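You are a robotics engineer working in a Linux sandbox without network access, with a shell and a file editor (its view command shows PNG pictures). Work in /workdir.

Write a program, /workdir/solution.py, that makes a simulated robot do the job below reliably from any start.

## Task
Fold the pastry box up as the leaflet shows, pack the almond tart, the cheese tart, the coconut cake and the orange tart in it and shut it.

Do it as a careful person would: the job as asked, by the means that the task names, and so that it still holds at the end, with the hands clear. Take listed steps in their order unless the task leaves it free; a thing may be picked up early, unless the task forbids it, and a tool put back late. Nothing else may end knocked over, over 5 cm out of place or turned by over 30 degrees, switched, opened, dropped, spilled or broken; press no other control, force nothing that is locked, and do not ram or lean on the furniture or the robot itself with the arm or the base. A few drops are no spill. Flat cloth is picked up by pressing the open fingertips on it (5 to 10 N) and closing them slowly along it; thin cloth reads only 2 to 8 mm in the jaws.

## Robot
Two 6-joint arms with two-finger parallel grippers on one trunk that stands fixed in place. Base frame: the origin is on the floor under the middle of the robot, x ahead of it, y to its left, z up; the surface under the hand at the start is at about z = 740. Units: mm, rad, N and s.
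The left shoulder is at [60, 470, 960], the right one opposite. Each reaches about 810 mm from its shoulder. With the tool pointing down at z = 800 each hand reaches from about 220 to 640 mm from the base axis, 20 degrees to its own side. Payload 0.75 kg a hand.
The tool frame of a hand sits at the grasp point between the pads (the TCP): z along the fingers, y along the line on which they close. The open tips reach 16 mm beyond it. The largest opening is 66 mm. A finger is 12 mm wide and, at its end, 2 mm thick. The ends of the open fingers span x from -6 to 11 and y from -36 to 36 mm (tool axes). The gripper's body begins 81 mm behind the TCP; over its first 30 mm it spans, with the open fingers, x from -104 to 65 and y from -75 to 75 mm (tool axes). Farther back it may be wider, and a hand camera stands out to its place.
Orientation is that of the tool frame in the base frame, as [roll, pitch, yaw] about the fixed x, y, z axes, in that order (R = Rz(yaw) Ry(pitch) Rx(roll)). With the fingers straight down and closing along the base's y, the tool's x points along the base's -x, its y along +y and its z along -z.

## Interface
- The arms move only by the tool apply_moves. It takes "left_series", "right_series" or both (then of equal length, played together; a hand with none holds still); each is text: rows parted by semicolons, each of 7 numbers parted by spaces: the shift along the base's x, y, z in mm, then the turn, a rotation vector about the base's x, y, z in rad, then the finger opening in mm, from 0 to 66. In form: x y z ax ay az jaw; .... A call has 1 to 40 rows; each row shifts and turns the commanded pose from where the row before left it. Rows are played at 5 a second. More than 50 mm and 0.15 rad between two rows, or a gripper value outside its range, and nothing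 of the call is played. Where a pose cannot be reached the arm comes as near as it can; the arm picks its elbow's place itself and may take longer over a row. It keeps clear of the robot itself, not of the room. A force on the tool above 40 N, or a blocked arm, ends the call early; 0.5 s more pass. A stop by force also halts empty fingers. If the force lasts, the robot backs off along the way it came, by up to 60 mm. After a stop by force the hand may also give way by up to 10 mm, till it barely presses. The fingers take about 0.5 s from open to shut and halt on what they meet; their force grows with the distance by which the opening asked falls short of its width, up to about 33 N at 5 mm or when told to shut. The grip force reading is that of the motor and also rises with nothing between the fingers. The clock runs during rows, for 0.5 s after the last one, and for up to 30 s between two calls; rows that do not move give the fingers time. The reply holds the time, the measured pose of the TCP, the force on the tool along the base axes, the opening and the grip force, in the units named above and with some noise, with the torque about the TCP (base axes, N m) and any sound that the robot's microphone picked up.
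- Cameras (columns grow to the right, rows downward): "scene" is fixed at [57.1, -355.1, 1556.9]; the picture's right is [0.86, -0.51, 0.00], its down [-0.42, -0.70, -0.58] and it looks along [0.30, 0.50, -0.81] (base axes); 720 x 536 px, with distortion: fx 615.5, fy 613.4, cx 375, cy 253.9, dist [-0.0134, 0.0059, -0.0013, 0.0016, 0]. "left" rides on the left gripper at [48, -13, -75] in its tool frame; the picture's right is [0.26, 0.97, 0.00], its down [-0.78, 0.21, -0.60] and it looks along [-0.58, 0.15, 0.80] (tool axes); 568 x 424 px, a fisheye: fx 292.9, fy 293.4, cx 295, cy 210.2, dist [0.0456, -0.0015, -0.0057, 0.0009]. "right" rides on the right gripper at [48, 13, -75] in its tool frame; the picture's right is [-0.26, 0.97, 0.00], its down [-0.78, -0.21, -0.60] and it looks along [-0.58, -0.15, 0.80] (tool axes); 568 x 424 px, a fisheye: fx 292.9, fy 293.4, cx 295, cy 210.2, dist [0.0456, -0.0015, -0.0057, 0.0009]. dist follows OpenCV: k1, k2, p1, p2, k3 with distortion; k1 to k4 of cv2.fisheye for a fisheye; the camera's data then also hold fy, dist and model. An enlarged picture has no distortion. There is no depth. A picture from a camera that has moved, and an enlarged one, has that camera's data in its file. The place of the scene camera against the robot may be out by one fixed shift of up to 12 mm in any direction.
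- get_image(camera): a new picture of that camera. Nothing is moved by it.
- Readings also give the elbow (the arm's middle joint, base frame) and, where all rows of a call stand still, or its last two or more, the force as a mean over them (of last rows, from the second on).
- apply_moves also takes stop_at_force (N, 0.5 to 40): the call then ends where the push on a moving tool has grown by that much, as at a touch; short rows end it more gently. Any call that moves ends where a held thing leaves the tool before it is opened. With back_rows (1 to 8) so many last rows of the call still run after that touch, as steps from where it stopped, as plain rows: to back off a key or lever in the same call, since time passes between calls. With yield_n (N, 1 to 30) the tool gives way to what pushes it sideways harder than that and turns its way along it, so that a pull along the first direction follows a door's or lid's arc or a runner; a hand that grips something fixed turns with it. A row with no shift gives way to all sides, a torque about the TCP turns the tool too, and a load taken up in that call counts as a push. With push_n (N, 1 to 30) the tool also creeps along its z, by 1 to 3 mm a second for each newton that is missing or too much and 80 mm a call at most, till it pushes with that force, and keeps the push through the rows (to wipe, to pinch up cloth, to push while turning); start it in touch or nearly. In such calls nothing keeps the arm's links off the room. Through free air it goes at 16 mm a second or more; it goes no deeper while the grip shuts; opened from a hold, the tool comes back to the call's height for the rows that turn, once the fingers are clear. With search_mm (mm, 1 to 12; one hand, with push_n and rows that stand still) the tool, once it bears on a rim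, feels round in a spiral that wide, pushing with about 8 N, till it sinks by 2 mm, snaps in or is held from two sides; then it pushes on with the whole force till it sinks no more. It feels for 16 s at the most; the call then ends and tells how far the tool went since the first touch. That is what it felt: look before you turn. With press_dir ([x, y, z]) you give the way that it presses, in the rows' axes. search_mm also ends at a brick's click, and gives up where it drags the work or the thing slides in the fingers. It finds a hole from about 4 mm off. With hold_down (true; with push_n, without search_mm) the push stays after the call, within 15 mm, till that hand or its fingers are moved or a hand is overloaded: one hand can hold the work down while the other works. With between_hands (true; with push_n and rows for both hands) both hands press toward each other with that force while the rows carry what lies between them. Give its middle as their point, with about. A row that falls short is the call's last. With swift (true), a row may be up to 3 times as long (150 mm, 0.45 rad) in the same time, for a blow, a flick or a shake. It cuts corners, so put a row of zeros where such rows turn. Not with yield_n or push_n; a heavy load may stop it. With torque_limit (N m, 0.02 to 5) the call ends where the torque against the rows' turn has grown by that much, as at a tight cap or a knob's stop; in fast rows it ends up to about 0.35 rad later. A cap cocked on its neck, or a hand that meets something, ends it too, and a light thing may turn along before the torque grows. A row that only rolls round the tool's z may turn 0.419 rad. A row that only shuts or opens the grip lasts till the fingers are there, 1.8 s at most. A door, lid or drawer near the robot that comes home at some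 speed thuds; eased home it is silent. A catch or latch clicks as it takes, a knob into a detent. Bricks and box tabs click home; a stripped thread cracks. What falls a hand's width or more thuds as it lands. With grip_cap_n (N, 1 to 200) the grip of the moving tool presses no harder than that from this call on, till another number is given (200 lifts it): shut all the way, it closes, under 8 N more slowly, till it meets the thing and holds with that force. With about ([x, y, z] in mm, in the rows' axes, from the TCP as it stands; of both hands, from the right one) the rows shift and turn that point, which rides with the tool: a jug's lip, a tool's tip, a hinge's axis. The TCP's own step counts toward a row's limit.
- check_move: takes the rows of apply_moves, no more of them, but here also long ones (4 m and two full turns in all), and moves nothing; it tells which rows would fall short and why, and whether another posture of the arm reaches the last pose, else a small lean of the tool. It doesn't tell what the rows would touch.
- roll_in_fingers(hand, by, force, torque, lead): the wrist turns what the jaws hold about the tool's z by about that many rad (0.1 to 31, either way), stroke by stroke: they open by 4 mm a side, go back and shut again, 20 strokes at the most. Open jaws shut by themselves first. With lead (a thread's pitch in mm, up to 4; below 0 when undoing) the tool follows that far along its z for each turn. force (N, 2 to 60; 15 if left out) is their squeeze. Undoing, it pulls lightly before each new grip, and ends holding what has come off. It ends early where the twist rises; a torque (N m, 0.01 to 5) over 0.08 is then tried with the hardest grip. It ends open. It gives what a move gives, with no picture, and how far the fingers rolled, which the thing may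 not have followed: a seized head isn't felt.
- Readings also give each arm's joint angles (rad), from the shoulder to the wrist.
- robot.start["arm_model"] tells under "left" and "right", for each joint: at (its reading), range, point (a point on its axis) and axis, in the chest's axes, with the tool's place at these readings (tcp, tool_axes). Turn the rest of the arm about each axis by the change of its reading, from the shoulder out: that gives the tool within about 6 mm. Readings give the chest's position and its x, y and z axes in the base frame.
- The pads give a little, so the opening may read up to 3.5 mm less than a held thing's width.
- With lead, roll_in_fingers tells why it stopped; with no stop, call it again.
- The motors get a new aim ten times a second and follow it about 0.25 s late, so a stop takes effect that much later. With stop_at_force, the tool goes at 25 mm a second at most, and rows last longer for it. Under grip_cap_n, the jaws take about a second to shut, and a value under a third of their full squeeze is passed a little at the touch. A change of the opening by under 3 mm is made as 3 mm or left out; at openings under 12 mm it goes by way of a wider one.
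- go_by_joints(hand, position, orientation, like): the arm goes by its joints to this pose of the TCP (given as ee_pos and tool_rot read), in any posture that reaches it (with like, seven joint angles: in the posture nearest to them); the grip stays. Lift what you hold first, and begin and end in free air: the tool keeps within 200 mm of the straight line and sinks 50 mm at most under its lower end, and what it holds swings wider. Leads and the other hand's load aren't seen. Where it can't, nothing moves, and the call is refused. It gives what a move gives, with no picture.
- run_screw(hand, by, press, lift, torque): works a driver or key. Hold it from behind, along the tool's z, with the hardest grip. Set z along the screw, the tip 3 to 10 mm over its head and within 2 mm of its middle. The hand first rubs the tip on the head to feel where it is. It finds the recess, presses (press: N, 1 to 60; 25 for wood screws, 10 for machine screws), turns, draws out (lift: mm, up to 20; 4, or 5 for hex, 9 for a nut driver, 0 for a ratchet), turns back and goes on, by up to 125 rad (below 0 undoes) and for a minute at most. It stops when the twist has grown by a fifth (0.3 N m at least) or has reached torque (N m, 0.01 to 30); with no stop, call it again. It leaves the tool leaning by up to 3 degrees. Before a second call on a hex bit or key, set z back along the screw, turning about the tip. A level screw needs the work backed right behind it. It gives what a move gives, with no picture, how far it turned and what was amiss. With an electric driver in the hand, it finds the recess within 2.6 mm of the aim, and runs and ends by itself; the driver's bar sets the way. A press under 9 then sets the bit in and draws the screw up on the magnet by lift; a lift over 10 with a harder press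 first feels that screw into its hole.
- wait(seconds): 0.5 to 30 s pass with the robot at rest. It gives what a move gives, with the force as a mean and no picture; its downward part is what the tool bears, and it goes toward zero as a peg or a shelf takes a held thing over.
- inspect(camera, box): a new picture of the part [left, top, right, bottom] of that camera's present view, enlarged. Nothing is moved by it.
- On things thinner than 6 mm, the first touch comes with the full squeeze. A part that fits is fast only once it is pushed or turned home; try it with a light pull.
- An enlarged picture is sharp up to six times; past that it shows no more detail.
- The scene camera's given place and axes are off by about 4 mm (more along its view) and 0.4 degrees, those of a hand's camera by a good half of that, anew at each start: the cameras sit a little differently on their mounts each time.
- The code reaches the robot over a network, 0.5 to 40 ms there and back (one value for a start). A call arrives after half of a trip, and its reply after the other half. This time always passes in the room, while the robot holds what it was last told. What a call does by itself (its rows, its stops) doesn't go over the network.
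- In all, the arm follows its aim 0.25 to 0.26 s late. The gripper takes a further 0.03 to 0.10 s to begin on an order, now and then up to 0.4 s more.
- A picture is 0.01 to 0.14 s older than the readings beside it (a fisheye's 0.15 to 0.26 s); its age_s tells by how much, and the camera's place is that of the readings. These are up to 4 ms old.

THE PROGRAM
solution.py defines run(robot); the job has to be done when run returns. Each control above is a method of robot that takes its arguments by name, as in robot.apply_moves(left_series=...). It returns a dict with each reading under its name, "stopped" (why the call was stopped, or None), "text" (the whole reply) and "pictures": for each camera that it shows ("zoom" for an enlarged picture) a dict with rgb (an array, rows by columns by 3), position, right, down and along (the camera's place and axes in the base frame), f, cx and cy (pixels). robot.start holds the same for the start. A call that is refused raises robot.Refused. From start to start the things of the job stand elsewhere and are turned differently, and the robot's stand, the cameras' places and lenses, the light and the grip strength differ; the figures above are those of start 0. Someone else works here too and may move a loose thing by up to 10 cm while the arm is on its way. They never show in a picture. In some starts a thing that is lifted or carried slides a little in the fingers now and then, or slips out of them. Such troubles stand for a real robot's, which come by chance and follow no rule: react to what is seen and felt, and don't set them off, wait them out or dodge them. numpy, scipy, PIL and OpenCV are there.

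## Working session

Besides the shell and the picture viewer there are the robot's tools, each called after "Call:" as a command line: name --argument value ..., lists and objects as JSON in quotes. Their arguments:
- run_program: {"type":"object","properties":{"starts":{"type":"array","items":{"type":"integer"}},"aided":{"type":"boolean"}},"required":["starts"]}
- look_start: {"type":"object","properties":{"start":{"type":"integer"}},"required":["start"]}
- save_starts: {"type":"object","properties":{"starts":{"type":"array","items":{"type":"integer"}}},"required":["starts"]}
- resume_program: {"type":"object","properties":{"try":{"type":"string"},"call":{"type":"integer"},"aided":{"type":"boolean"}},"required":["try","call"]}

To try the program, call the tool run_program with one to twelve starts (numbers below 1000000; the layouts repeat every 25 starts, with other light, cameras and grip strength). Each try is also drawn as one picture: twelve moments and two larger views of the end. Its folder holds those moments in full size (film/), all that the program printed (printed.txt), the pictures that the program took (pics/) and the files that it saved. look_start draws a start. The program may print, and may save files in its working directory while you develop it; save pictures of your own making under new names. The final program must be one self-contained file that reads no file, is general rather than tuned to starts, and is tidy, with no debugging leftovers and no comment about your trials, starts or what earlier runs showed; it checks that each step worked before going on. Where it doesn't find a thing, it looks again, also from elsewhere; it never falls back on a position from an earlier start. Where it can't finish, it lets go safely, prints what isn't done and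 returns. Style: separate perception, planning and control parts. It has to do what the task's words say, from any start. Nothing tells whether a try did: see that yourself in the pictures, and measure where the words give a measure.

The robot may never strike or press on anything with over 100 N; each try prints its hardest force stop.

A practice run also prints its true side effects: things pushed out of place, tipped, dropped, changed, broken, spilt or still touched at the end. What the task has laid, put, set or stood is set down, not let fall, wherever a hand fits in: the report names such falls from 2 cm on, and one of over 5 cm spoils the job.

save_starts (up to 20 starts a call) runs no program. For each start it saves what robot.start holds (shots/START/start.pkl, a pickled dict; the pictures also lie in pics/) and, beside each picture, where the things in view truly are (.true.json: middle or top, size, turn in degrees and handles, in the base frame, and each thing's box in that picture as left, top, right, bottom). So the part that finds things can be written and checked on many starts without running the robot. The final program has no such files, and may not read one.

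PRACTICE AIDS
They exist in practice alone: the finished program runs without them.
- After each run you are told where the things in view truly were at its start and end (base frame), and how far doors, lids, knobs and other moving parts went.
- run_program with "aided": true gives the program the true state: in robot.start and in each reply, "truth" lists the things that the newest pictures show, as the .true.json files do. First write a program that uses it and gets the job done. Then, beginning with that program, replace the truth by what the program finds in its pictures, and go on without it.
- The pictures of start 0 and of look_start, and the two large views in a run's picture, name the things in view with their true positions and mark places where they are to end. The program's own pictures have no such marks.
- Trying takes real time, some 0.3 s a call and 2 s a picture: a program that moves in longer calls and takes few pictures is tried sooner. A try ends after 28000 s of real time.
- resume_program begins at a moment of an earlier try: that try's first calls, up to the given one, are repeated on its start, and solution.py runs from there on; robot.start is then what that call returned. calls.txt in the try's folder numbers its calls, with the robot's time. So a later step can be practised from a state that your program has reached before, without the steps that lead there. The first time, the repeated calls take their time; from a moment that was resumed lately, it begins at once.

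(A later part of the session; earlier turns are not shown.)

View /tmp/m1.png

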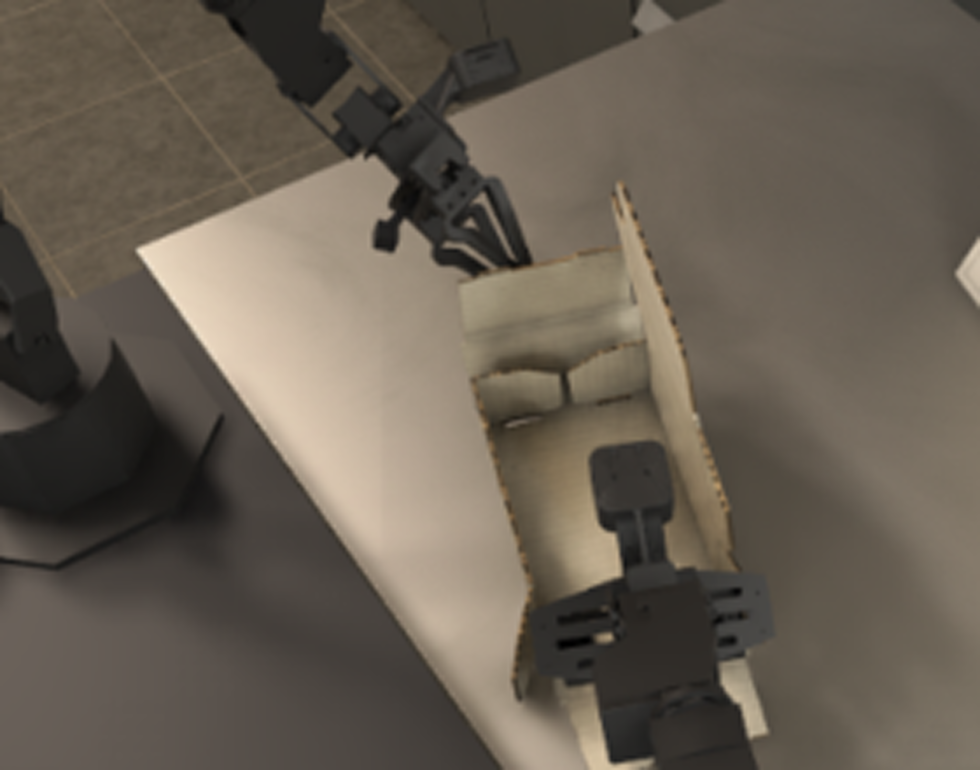

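```bash
cd /workdir && wc -l src/*.py dev/*.py && ls runs | tail -5
```

```text
  171 src/a_geom.py
   87 src/b_box.py
  177 src/c1_views.py
  169 src/c2_find_box.py
  100 src/d1_plan.py
  132 src/d2_plan_folds.py
  151 src/e_control.py
   81 src/f1_worker.py
  144 src/f2_job.py
   12 dev/caldata.py
   24 dev/calfit.py
   44 dev/clear.py
   39 dev/dry.py
   21 dev/e1.py
   58 dev/flatfit.py
   84 dev/harness.py
   73 dev/lib0.py
   55 dev/ops.py
 1622 total
035_start2
036_start20
036_start9
037_start3
038_start3
```

```bash
cd /workdir && cat src/a_geom.py src/b_box.py
```

```text
import copy
import itertools
from contextlib import contextmanager

import cv2
import numpy as np
from scipy import ndimage
from scipy.optimize import least_squares
from scipy.spatial import ConvexHull
from scipy.spatial.transform import Rotation

# ---------------------------------------------------------------------------
# Geometry
# ---------------------------------------------------------------------------

EX, EY, EZ = np.eye(3)
rad, deg = np.radians, np.degrees


class Failed(Exception):
    """A step of the job could not be done."""


class Unreachable(Failed):
    """A planned pose lies outside what the arm can do."""


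def vec(*values):
    return np.array(values, float)


def unit(v):
    v = np.asarray(v, float)
    return v / np.linalg.norm(v, axis=-1, keepdims=True)


def turn(rotvec):
    return cv2.Rodrigues(np.array(rotvec, float))[0]


def turn_of(matrix):
    return Rotation.from_matrix(matrix).as_rotvec()


def wrap(angle):
    return (angle + np.pi) % (2 * np.pi) - np.pi


def pose(position=(0, 0, 0), axes=np.eye(3)):
    out = np.eye(4)
    out[:3, :3], out[:3, 3] = axes, position
    return out


def inverse(frame):
    return pose(-frame[:3, :3].T @ frame[:3, 3], frame[:3, :3].T)


def carry(frame, points):
    return np.asarray(points, float) @ frame[:3, :3].T + frame[:3, 3]


def shifted(frame, shift):
    return pose(frame[:3, 3] + shift, frame[:3, :3])


def hinge(point, axis, degrees):
    """The motion that turns about the line through point along axis."""
    axes = turn(np.asarray(axis, float) * rad(degrees))
    return pose(point - axes @ point, axes)


def apart(a, b):
    """The distance and the angle between two poses."""
    return vec(np.linalg.norm(b[:3, 3] - a[:3, 3]), np.linalg.norm(turn_of(b[:3, :3] @ a[:3, :3].T)))


def blend(a, b, share):
    step = turn_of(b[:3, :3] @ a[:3, :3].T)
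    return pose(a[:3, 3] + share * (b[:3, 3] - a[:3, 3]), turn(step * share) @ a[:3, :3])


def pointing(position, along, closing):
    """A hand pose with the fingers along one direction, closing along another."""
    z = unit(along)
    y = unit(closing - z * np.dot(closing, z))
    return pose(position, np.column_stack([np.cross(y, z), y, z]))


def level(degrees):
    return vec(np.cos(rad(degrees)), np.sin(rad(degrees)), 0)


def leaning(heading, tilt):
    """The direction that leans from straight down toward a heading."""
    return level(heading) * np.sin(rad(tilt)) - EZ * np.cos(rad(tilt))


# ---------------------------------------------------------------------------
# Arm kinematics. A hand's pose is that of the middle between its fingertips.
# ---------------------------------------------------------------------------

HANDS = ("left", "right")
SHOULDER = {"left": vec(60, 470, 960), "right": vec(60, -470, 960)}
MIRROR = {"left": vec(-1, 1, 1, -1, 1, -1), "right": np.ones(6)}
UPPER_ARM, FOREARM, WRIST_TO_TCP = vec(59.55, 0, 300), 300.0, 199.7
TCP_TO_TIP = pose((2.5, 0, 16))
JOINT_LOW = vec(-3.054, -1.815, 0.035, -3.054, -1.832, -3.054)
JOINT_HIGH = vec(3.054, 1.221, 3.106, 3.054, 2.199, 3.054)
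JOINT_STIFFNESS = vec(43, 265, 227, 10.4, 42, 10.4) * 1e3
JOINT_LEVERS = vec(600, 600, 480, 220, 220, 100)
JAW_MAX = 66.0
STAND_X, STAND_TOP = 187.0, 835.0


def arm_frames(hand, joints):
    """Elbow, wrist and hand pose at these joint angles."""
    q = joints * MIRROR[hand]
    upper = turn(EZ * q[0]) @ turn(EY * q[1])
    fore = upper @ turn(EY * q[2])
    tool = fore @ turn(EZ * q[3]) @ turn(EY * q[4]) @ turn(EZ * q[5])
    elbow = SHOULDER[hand] + upper @ UPPER_ARM
    wrist = elbow + fore[:, 2] * FOREARM
    return elbow, wrist, pose(wrist + tool[:, 2] * WRIST_TO_TCP, tool) @ TCP_TO_TIP


def forward(hand, joints):
    return arm_frames(hand, joints)[2]


def backward(hand, tip, like=None):
    """Joint angles for a hand pose: nearest to `like`, else with the wrist bent down."""
    tcp = tip @ inverse(TCP_TO_TIP)
    wrist = tcp[:3, 3] - tcp[:3, 2] * WRIST_TO_TCP - SHOULDER[hand]
    span, upper = np.linalg.norm(wrist), np.linalg.norm(UPPER_ARM)
    if span > upper + FOREARM - 2:
        raise Unreachable(f"the {hand} arm is too short for {np.round(tip[:3, 3])}")
    crank = np.arctan2(UPPER_ARM[0], UPPER_ARM[2])
    waist = np.arctan2(wrist[1], wrist[0])
    shoulder = (np.arctan2(np.hypot(*wrist[:2]), wrist[2]) - crank
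                - np.arccos((upper ** 2 + span ** 2 - FOREARM ** 2) / (2 * upper * span)))
    elbow = crank + np.arccos((span ** 2 - upper ** 2 - FOREARM ** 2) / (2 * upper * FOREARM))
    rest = (turn(EZ * waist) @ turn(EY * (shoulder + elbow))).T @ tcp[:3, :3]
    roll, bend = np.arctan2(rest[1, 2], rest[0, 2]), np.arccos(np.clip(rest[2, 2], -1, 1))
    spin = np.arctan2(rest[2, 1], -rest[2, 0])
    options = [vec(waist, shoulder, elbow, roll, bend, spin) * MIRROR[hand],
               vec(waist, shoulder, elbow, wrap(roll + np.pi), -bend, wrap(spin + np.pi)) * MIRROR[hand]]
    if like is None:
        return options[0]
    options = [like + wrap(q - like) for q in options]
    return min(options, key=lambda q: np.abs(q - like).sum())


def within_range(joints, margin):
    return np.all(joints > JOINT_LOW + margin) and np.all(joints < JOINT_HIGH - margin)


def joint_give(hand, joints, force):
    """How far the command must lie beyond these joint angles for the fingertips to push with a force."""
    tip = forward(hand, joints)[:3, 3]
    levers = np.array([forward(hand, joints + step)[:3, 3] - tip for step in 1e-5 * np.eye(6)]) / 1e-5
    return levers @ force / JOINT_STIFFNESS


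def joint_lag(hand, joints, direction):
    """How far the soft joints rest from their command after moving in these directions."""
    elbow, wrist, tip = arm_frames(hand, joints)
    middle = (0.75 * elbow + 0.9 * wrist + 0.35 * tip[:3, 3]) / 2 - SHOULDER[hand]
    load = 2 * 9.81e-3 * np.hypot(*middle[:2])
    return rad(vec(0, 0.165 * load, 0.33, 0.04, 0.06, -0.06)
               - direction * vec(0.1, 0.115 * load, 0.45, 0.25, 0.23, 0.2))
# ---------------------------------------------------------------------------
# The box: rigid panels joined by creases. Its frame lies on the table under the
# middle of the floor, with x toward the lid and y to the left.
# ---------------------------------------------------------------------------

TABLE, CARD = 740.0, 2.8
WALL_X, LID_X, TUCK_X, FRONT_EDGE, TUCK_EDGE = 66.4, 127.6, 256.6, -127.2, 310.5
EAR_Y, OUTER_Y, TOP_Y, INNER_Y, WING_Y = 90.0, 93.2, 154.3, 161.0, 82.0
EAR_EDGE, SIDE_EDGE, WING_EDGE, TAB_X = 152.3, 219.8, 134.0, 35.0
SIGN = {"left": 1, "right": -1}


class Panel:
    """A panel's outline in the flat blank, and the crease that joins it to its parent."""

    def __init__(self, parent, pivot, axis, outline):
        self.parent, self.axis = parent, axis
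        self.pivot = vec(*pivot, CARD / 2)
        flat = np.array(outline, float)
        x, y = flat.T
        self.outline = flat if np.sum(x * np.roll(y, -1) - y * np.roll(x, -1)) > 0 else flat[::-1]
        self.sides = ConvexHull(flat).equations

    def outside(self, points):
        """About how far points of the flat blank lie outside this panel; below zero within it."""
        return (points[..., :2] @ self.sides[:, :2].T + self.sides[:, 2]).max(-1)


def make_panels():
    def both(half):
        return half + [(x, -y) for x, y in half[::-1] if y]

    panels = {
        "floor": Panel(None, (0, 0), EZ, both([(WALL_X, OUTER_Y), (-WALL_X, OUTER_Y)])),
        "front": Panel("floor", (-WALL_X, 0), EY, both(
            [(-WALL_X, EAR_Y), (FRONT_EDGE, EAR_Y), (FRONT_EDGE, 10.5), (-120, 7.5), (-116.7, 0)])),
        "back": Panel("floor", (WALL_X, 0), -EY, both([(LID_X, EAR_Y), (WALL_X, EAR_Y)])),
        "lid": Panel("back", (LID_X, 0), -EY, both([(TUCK_X, WING_Y), (LID_X, WING_Y)])),
        "tuck": Panel("lid", (TUCK_X, 0), -EY, both(
            [(TUCK_EDGE, 58), (308, 67.5), (301, 75), (291, 77.6), (TUCK_X, 77.6)])),
    }
    ear = np.array([(70, EAR_Y), (125.7, EAR_Y), (123.4, 127.4), (110, EAR_EDGE), (73.7, EAR_EDGE), (70, 149)])
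    wing = np.array([(130.5, WING_Y), (250, WING_Y), (232.5, WING_EDGE), (186, WING_EDGE),
                     (157, 115), (143, 104), (134.5, 92.5)])
    for side, s in SIGN.items():
        for wall, end in (("front", -1), ("back", 1)):
            panels[f"{side} {wall} ear"] = Panel(wall, (0, s * EAR_Y), s * EX, ear * (end, s))
        panels[f"{side} wing"] = Panel("lid", (0, s * WING_Y), s * EX, wing * (1, s))
        parent = "floor"
        for part, y0, x0, y1, x1 in (("outer", OUTER_Y, 68.2, TOP_Y, 68.2), ("top", TOP_Y, 64, INNER_Y, 64),
                                     ("inner", INNER_Y, 64, SIDE_EDGE, 61.2)):
            outline = [(-x0, s * y0), (x0, s * y0), (x1, s * y1), (-x1, s * y1)]
            panels[f"{side} {part}"] = Panel(parent, (0, s * y0), s * EX, outline)
            parent = f"{side} {part}"
    return panels


PANELS = make_panels()
NAMES = list(PANELS)


class Box:
    """Where the box stands and how far each crease is folded, in degrees."""

    def __init__(self, x, y, heading, angles=None):
        self.x, self.y, self.heading = self.place = x, y, heading
        self.angles = {**dict.fromkeys(PANELS, 0.0), **(angles or {})}
        self.frame = pose((x, y, TABLE), turn(EZ * rad(heading)))
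        self.frames = None

    def at(self, x, y, heading):
        return Box(x, y, heading, self.angles)

    def folded(self, angles):
        return Box(self.x, self.y, self.heading, {**self.angles, **angles})

    def panel_frames(self):
        """For each panel, the frame that takes its points in the flat blank to where they are."""
        if self.frames is None:
            self.frames = {}
            for name, panel in PANELS.items():
                parent = self.frames.get(panel.parent, self.frame)
                self.frames[name] = parent @ hinge(panel.pivot, panel.axis, self.angles[name])
        return self.frames

    def stacked_frames(self):
        return np.array(list(self.panel_frames().values()))
```

```bash
cd /workdir && cat src/c1_views.py src/c2_find_box.py
```

```text
# ---------------------------------------------------------------------------
# Perception: pictures and the edges in them
# ---------------------------------------------------------------------------

EDGE_WAYS = 12


def nudge(values):
    return pose(values[:3], turn(values[3:]))


class View:
    """One picture: its lens, its place as read and as it truly is (frame), and its edges."""

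    def __init__(self, picture, camera, joints=None):
        self.camera, self.joints = camera, joints
        self.read = pose(picture["position"], np.column_stack([picture[k] for k in ("right", "down", "along")]))
        self.frame = self.read
        self.focal = vec(picture["f"], picture.get("fy") or picture["f"])
        self.centre = vec(picture["cx"], picture["cy"])
        self.fisheye, self.bend = picture.get("model") == "fisheye", picture.get("dist")
        self.rgb = cv2.GaussianBlur(np.asarray(picture["rgb"], np.float32), (0, 0), 0.7)
        light = self.rgb.mean(2)
        warmth = (self.rgb[..., 0] - self.rgb[..., 2]) / (light + 40)
        self.shade = np.dstack([np.log(light + 25), 1.5 * cv2.GaussianBlur(warmth, (0, 0), 0.8)])
        dark = (light < 0.36 * min(np.percentile(light, 75), 190)).astype(np.uint8)
        self.blind = cv2.dilate(cv2.erode(dark, np.ones((7, 7))), np.ones((15, 15)))
        self.blind[:4] = self.blind[-4:] = self.blind[:, :4] = self.blind[:, -4:] = 1
        self.maps = {}

    def project(self, points):
        x, y, z = np.moveaxis(carry(inverse(self.frame), points), -1, 0)
        if self.fisheye:
            out = np.hypot(x, y) + 1e-9
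            angle = np.minimum(np.arctan2(out, z), 1.5)
            scale = angle * np.polyval([*self.bend[::-1], 1], angle * angle) / out
            x, y = x * scale, y * scale
        else:
            x, y = x / np.maximum(z, 1), y / np.maximum(z, 1)
            if self.bend is not None:
                k1, k2, p1, p2, k3 = self.bend
                rr = np.minimum(x * x + y * y, 2)
                scale = 1 + rr * (k1 + rr * (k2 + rr * k3)) + 2 * p1 * y + 2 * p2 * x
                x, y = x * scale + p2 * rr, y * scale + p1 * rr
        return np.stack([x, y], -1) * self.focal + self.centre

    def cells(self, pixels):
        height, width = self.blind.shape
        return (np.clip(pixels[..., 1] + 0.5, 0, height - 1).astype(int),
                np.clip(pixels[..., 0] + 0.5, 0, width - 1).astype(int))

    def scale(self, point):
        """Pixels for each millimetre at a point."""
        return self.focal[0] / np.linalg.norm(point - self.frame[:3, 3], axis=-1)

    def edge_map(self, spread):
        """For each direction of an edge, how surely one runs within `spread` pixels of each pixel."""
        spread = int(round(spread))
        if spread not in self.maps:
            du, dv = (cv2.Scharr(self.shade, -1, *way) / 32 for way in ((1, 0), (0, 1)))
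            total = (du * du + dv * dv).sum(2) + 1e-9
            strength = total / (total + 0.015 ** 2)
            disc = cv2.getStructuringElement(cv2.MORPH_ELLIPSE, (2 * spread + 1,) * 2)
            layers = []
            for way in np.arange(EDGE_WAYS) * np.pi / EDGE_WAYS:
                across = ((dv * np.float32(np.cos(way)) - du * np.float32(np.sin(way))) ** 2).sum(2) / total
                layer = cv2.dilate(cv2.GaussianBlur(strength * across ** 8, (0, 0), 1), disc)
                layers.append(cv2.GaussianBlur(layer, (0, 0), 0.3 + 0.6 * spread))
            self.maps[spread] = np.array(layers) - np.mean(layers, 0)
        return self.maps[spread]

    def support(self, points, tangents, spread):
        """How surely the picture shows an edge at each of these points, and whether it shows the point at all."""
        pixels = self.project(points)
        du, dv = np.moveaxis(self.project(points + tangents) - pixels, -1, 0)
        way = np.rint(np.arctan2(dv, du) / np.pi * EDGE_WAYS).astype(int) % EDGE_WAYS
        rows, columns = self.cells(pixels)
        shown = self.blind[rows, columns] == 0
        return self.edge_map(spread)[way, rows, columns] * shown, shown


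class Edges:
    """Points along the edges of the panels, in the flat blank."""

    def __init__(self, panel, crease, points, tangents):
        self.panel, self.crease, self.points, self.tangents = panel, crease, points, tangents

    def part(self, keep):
        return Edges(self.panel[keep], self.crease[keep], self.points[keep], self.tangents[keep])

    def placed(self, box):
        frames = box.stacked_frames()[self.panel]
        return (np.einsum("nij,nj->ni", frames[:, :3, :3], self.points) + frames[:, :3, 3],
                np.einsum("nij,nj->ni", frames[:, :3, :3], self.tangents))


def make_edges(step=4.0):
    rows = []
    for index, (name, panel) in enumerate(PANELS.items()):
        joined = [other for other in NAMES[1:] if name in (other, PANELS[other].parent)]
        for a, b in zip(panel.outline, np.roll(panel.outline, -1, 0)):
            length, tangent = np.linalg.norm(b - a), vec(*unit(b - a), 0)
            crease = [NAMES.index(other) for other in joined if abs(tangent @ PANELS[other].axis) > 0.999
                      and abs(np.cross(tangent, vec(*a, 0) - PANELS[other].pivot)[2]) < 0.1]
            for along in np.linspace(2.5, length - 2.5, int((length - 4) / step) + 1) if length > 8 else ():
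                rows.append((index, crease[0] if crease else 0, vec(*a, CARD / 2) + tangent * along, tangent))
    edges = Edges(*map(np.array, zip(*rows)))
    x, y, _ = np.abs(edges.points.T)
    return edges.part((y < SIDE_EDGE - 1) | (np.abs(x - TAB_X) > 16))


EDGES = make_edges()


def edges_in_sight(view, box, panels=NAMES):
    """The edges of these panels that no other panel hides from a view."""
    bent = np.abs([box.angles[name] for name in NAMES]) > 30
    edges = EDGES.part(((EDGES.crease == 0) | bent[EDGES.crease]) & np.isin(NAMES, panels)[EDGES.panel])
    backs = np.linalg.inv(box.stacked_frames())
    eyes = (backs @ view.frame[:, 3])[:, :3]
    sight = unit(eyes[edges.panel] - edges.points)
    rim_shows = (np.cross(edges.tangents, EZ) * sight).sum(1) > 0
    edges.points[:, 2] += np.sign(sight[:, 2]) * np.where(rim_shows & (edges.crease == 0), 0.25, 0.5) * CARD
    points = edges.placed(box)[0]
    rays = view.frame[:3, 3] - points
    clear = np.abs((edges.tangents * sight).sum(1)) < 0.95
    for height in (TABLE + 40, STAND_TOP):
        clear &= points[:, 0] + rays[:, 0] * np.maximum(height - points[:, 2], 0) / np.maximum(rays[:, 2], 1) > STAND_X + 8
    for index, (back, eye) in enumerate(zip(backs, eyes)):
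        local = carry(back, points)
        depth = local[:, 2] - CARD / 2
        share = depth / (local[:, 2] - eye[2] + 1e-9)
        hit = local + share[:, None] * (eye - local)
        clear &= (edges.panel == index) | (share < 1e-4) | (share > 1) | (PANELS[NAMES[index]].outside(hit) > 0.5)
    return edges.part(clear)


class Match:
    """The box's edges, each paired with the strongest edge of a picture within reach (in pixels) across it."""

    def __init__(self, view, box, reach, panels=NAMES):
        edges = edges_in_sight(view, box, panels)
        edges = edges.part(view.blind[view.cells(view.project(edges.placed(box)[0]))] == 0)
        points, tangents = edges.placed(box)
        pixels = view.project(points)
        along = unit(view.project(points + tangents) - pixels + 1e-9)
        across = along[:, ::-1] * (1, -1)
        step = max(0.2, reach / 25)
        offsets = np.arange(-reach - 3, reach + 3, step)
        line = pixels[:, None] + across[:, None] * offsets[:, None]
        strength = np.zeros(line.shape[:2])
        if len(line):
            profile = np.mean([cv2.remap(view.shade, np.float32(line + k * along[:, None]), None, cv2.INTER_LINEAR,
                                         borderMode=cv2.BORDER_REPLICATE) for k in (-1.5, 0, 1.5)], 0)
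            slope = ndimage.gaussian_filter1d(profile, max(0.6 / step, 1), axis=1, order=1) / step
            strength = np.linalg.norm(slope, axis=2) * (view.blind[view.cells(line)] == 0)
        peak = (strength >= np.roll(strength, 1, 1)) & (strength > np.roll(strength, -1, 1)) & (strength > 0.01)
        merit = peak * np.minimum(strength, 0.08) * np.maximum(0, 1 - 0.6 * (offsets / reach) ** 2)
        merit[:, np.abs(offsets) > reach] = 0
        found = merit.max(1) > 0
        self.view, self.expected, self.edges, self.across = view, edges.panel, edges.part(found), across[found]
        self.pixels = line[np.arange(len(line)), merit.argmax(1)][found]

    def misses(self, box):
        return ((self.view.project(self.edges.placed(box)[0]) - self.pixels) * self.across).sum(1)


def solve(misses, start, prior, spread, tolerance, rounds=4):
    """The values that make the misses small, outliers aside, and lie near the prior, by the measure of spread."""
    values = np.array(start, float)
    for _ in range(rounds):
        now = misses(values) / tolerance
        slopes = np.array([misses(values + step) / tolerance - now for step in np.diag(spread) * 1e-4]) / 1e-4
        weighted = slopes / (1 + now * now) ** 1.5
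        normal = weighted @ slopes.T + 4 * np.eye(len(values))
        values -= spread * np.linalg.solve(normal, weighted @ now + 4 * (values - prior) / spread)
    return values
# ---------------------------------------------------------------------------
# Perception: the box, and the calibration that its flat blank gives
# ---------------------------------------------------------------------------

def likely_places(views, box, shift, swing, count=4, step=7.0):
    """The places within a shift (mm) and a swing (degrees) of the box's where the pictures most look like it."""
    shifts = np.arange(-shift, shift + 1, step)
    grid = np.stack(np.meshgrid(shifts, shifts, [0], indexing="ij"), -1)
    swings = np.arange(-swing, swing + 1, 2.5)
    scores = np.zeros((len(swings), len(shifts), len(shifts)))
    middle = box.frame[:3, 3]
    for view in views:
        points, tangents = edges_in_sight(view, box).placed(box)
        some = slice(None, None, 1 + len(points) // 110)
        for score, angle in zip(scores, swings):
            motion = hinge(middle, EZ, angle)
            score += view.support(carry(motion, points[some]) + grid, tangents[some] @ motion[:3, :3].T,
                                  0.6 * step * view.scale(middle))[0].mean(2)
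    peaks = np.argwhere(scores == ndimage.maximum_filter(scores, 5))
    peaks = peaks[np.argsort(-scores[tuple(peaks.T)])[:count]]
    return [box.at(box.x + shifts[i], box.y + shifts[j], box.heading + swings[k]) for k, i, j in peaks]


def fit_view(view, box, shift, swing):
    """Place a view by the flat blank alone. Tells whether it shows the blank."""
    given, middle = view.frame, pose(box.frame[:3, 3])
    spread, best = vec(30, 30, 20, 0.07, 0.07, 0.1), (0, given)
    for place in likely_places([view], box, shift, swing, step=10.0):
        start, values = box.frame @ inverse(place.frame) @ given, np.zeros(6)

        def misses(values):
            view.frame = middle @ nudge(values) @ inverse(middle) @ start
            return match.misses(box)

        view.frame = start
        for reach in (16, 12, 8, 5, 3, 2.5):
            match = Match(view, box, reach)
            values = solve(misses, values, 0, spread, reach / 4, rounds=3)
            hits = np.sum(np.abs(misses(values)) < 1)
        if hits > max(best[0], 110, 0.5 * len(match.expected)):
            best = hits, view.frame
        if hits > max(200, 0.65 * len(match.expected)):
            break
    hits, view.frame = best
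    return hits > 0


def fit_mount(views):
    """How far a hand's camera sits from its given place, by the outline of the open fingertips in its pictures."""
    points, tangents = [], []
    for s in (-1, 1):
        for depth in np.arange(2, 24, 1.5):
            points += [(6.5 + 0.22 * depth, s * (35.1 + 0.39 * depth), -0.4 - depth),
                       (-3.1 - 0.21 * depth, s * 33, -0.4 - depth), (0.26 * depth - 1.6, s * 33, -0.4)]
            tangents += [(-0.22 * s, -0.39, s), (-0.21 * s, 0, -s), (-s, 0, 0)]
    points, tangents = np.array(points), np.array(tangents)
    light = np.percentile([view.rgb.mean(2) for view in views], 70, axis=0).astype(np.float32)
    given = np.mean([inverse(forward(view.camera, view.joints)) @ view.read for view in views], 0)
    view, shift = copy.copy(views[0]), np.zeros(3)

    def pixels(shift, points=points):
        view.frame = given @ pose(shift)
        return view.project(points)

    for reach in (22, 16, 10, 6, 4, 3):
        across = unit(pixels(shift, points + 0.1 * tangents) - pixels(shift))[:, ::-1] * (1, -1)
        line = pixels(shift)[:, None] + across[:, None] * np.arange(-reach, reach, 0.1)[:, None]
        profile = cv2.remap(light, np.float32(line), None, cv2.INTER_LINEAR)
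        found = line[np.arange(len(line)), ndimage.gaussian_filter1d(profile, 6, axis=1, order=1).argmin(1)]
        shift = solve(lambda shift: ((pixels(shift) - found) * across).sum(1), shift, 0, np.full(3, 3.0), reach / 3)
    return shift


class Calibration:
    """How the joints differ from their motors' readings, and the hands' cameras from their given places."""

    SPREAD = np.concatenate([rad([1.2, 1.2, 1.2, 3, 1.5, 3])] * 2 + [vec(0.4, 0.4, 0.4, *rad([0.25] * 3))] * 2)

    def __init__(self, values):
        rows = np.reshape(values, (4, 6))
        self.offsets, self.mounts = dict(zip(HANDS, rows)), dict(zip(HANDS, rows[2:]))

    def place(self, view):
        true = forward(view.camera, view.joints + self.offsets[view.camera])
        view.frame = true @ inverse(forward(view.camera, view.joints)) @ view.read @ nudge(self.mounts[view.camera])
        return view


def calibrate(views, box):
    """The calibration and the blank's place that agree with views placed by the blank, and how well each agrees."""
    seen = [inverse(view.frame) @ box.frame for view in views]
    corners = vec((0, 150, 0), (0, -150, 0), (200, 0, 0), (-100, 0, 0))
    mounts = [(*fit_mount([view for view in views if view.camera == hand]), 0, 0, 0) for hand in HANDS]

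    def apply(values):
        calibration = Calibration(values[4:])
        for view in views:
            calibration.place(view)
        return box.at(*values[:3])

    def corner_misses(values):
        goal = carry(apply(values).frame, corners)
        return np.ravel([carry(view.frame @ local, corners) - goal for view, local in zip(views, seen)])

    def edge_misses(values):
        blank, bloom = apply(values), values[3]
        return np.concatenate([match.misses(blank) for match in matches]) + bloom

    values = prior = np.concatenate([(box.x, box.y, box.heading), np.zeros(13), *mounts])
    spread = np.concatenate([(50, 50, 20, 0.3), Calibration.SPREAD])
    for tolerance in (20, 8, 3):
        values = solve(corner_misses, values, prior, spread * tolerance, tolerance)
    for reach in (5, 3, 2.5):
        matches = [Match(view, apply(values), reach) for view in views]
        values = solve(edge_misses, values, prior, spread / 2, 1.0, rounds=3)
    blank = apply(values)
    return Calibration(values[4:]), blank, np.array([agreement([match], blank) for match in matches])


def agreement(matches, box):
    """The share of the box's edges in sight that the pictures bear out."""
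    hits = sum(np.sum(np.abs(match.misses(box)) < 1.5) for match in matches)
    return hits / max(sum(len(match.expected) for match in matches), 100)


def likely_angle(views, box, name, low, high):
    """The angle of one crease at which the pictures most look like the box."""
    panels = [other for other in NAMES if name in (other, PANELS[other].parent)] + [name.replace("outer", "inner")]
    angles = np.arange(low, high + 1, 3.0)
    scores = -0.01 * np.abs(angles - box.angles[name])
    for index, angle in enumerate(angles):
        trial = box.folded({name: angle})
        for view in views:
            support, shown = view.support(*edges_in_sight(view, trial, panels).placed(trial), 2)
            scores[index] += np.sum(support - 0.15 * shown)
    return angles[scores.argmax()]


def refine(views, box, reaches):
    """The box with its place and its creases fitted to the edges nearby, and how well it agrees."""
    bent = [name for name in NAMES if box.angles[name]]
    values = prior = vec(box.x, box.y, box.heading, *(box.angles[name] for name in bent))
    spread = vec(20, 20, 10, *[4] * len(bent))

    def built(values):
        return box.at(*values[:3]).folded(dict(zip(bent, values[3:])))

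    def misses(values):
        trial = built(values)
        return np.concatenate([match.misses(trial) for match in matches])

    for reach in reaches:
        matches = [Match(view, built(values), reach) for view in views]
        values = solve(misses, values, prior, spread, reach / 3, rounds=2)
    return built(values), agreement(matches, built(values))


def follow_box(views, box, unsure):
    """The box as the views show it now, and how well it agrees; unsure gives the range of creases just moved."""
    def fitted(trial):
        trial = trial.at(*refine(views, trial, (9, 6, 4))[0].place)
        for name, (low, high) in unsure.items():
            trial = trial.folded({name: likely_angle(views, trial, name, low, high)})
        return refine(views, trial, (8, 5, 3, 3))

    fits = [fitted(likely_places(views, box, 20, 7.5, 1, 5.0)[0])]
    if fits[0][1] < 0.6:
        fits += [fitted(place) for place in likely_places(views, box, 126, 35, 3)]
    return max(fits, key=lambda fit: fit[1])
```

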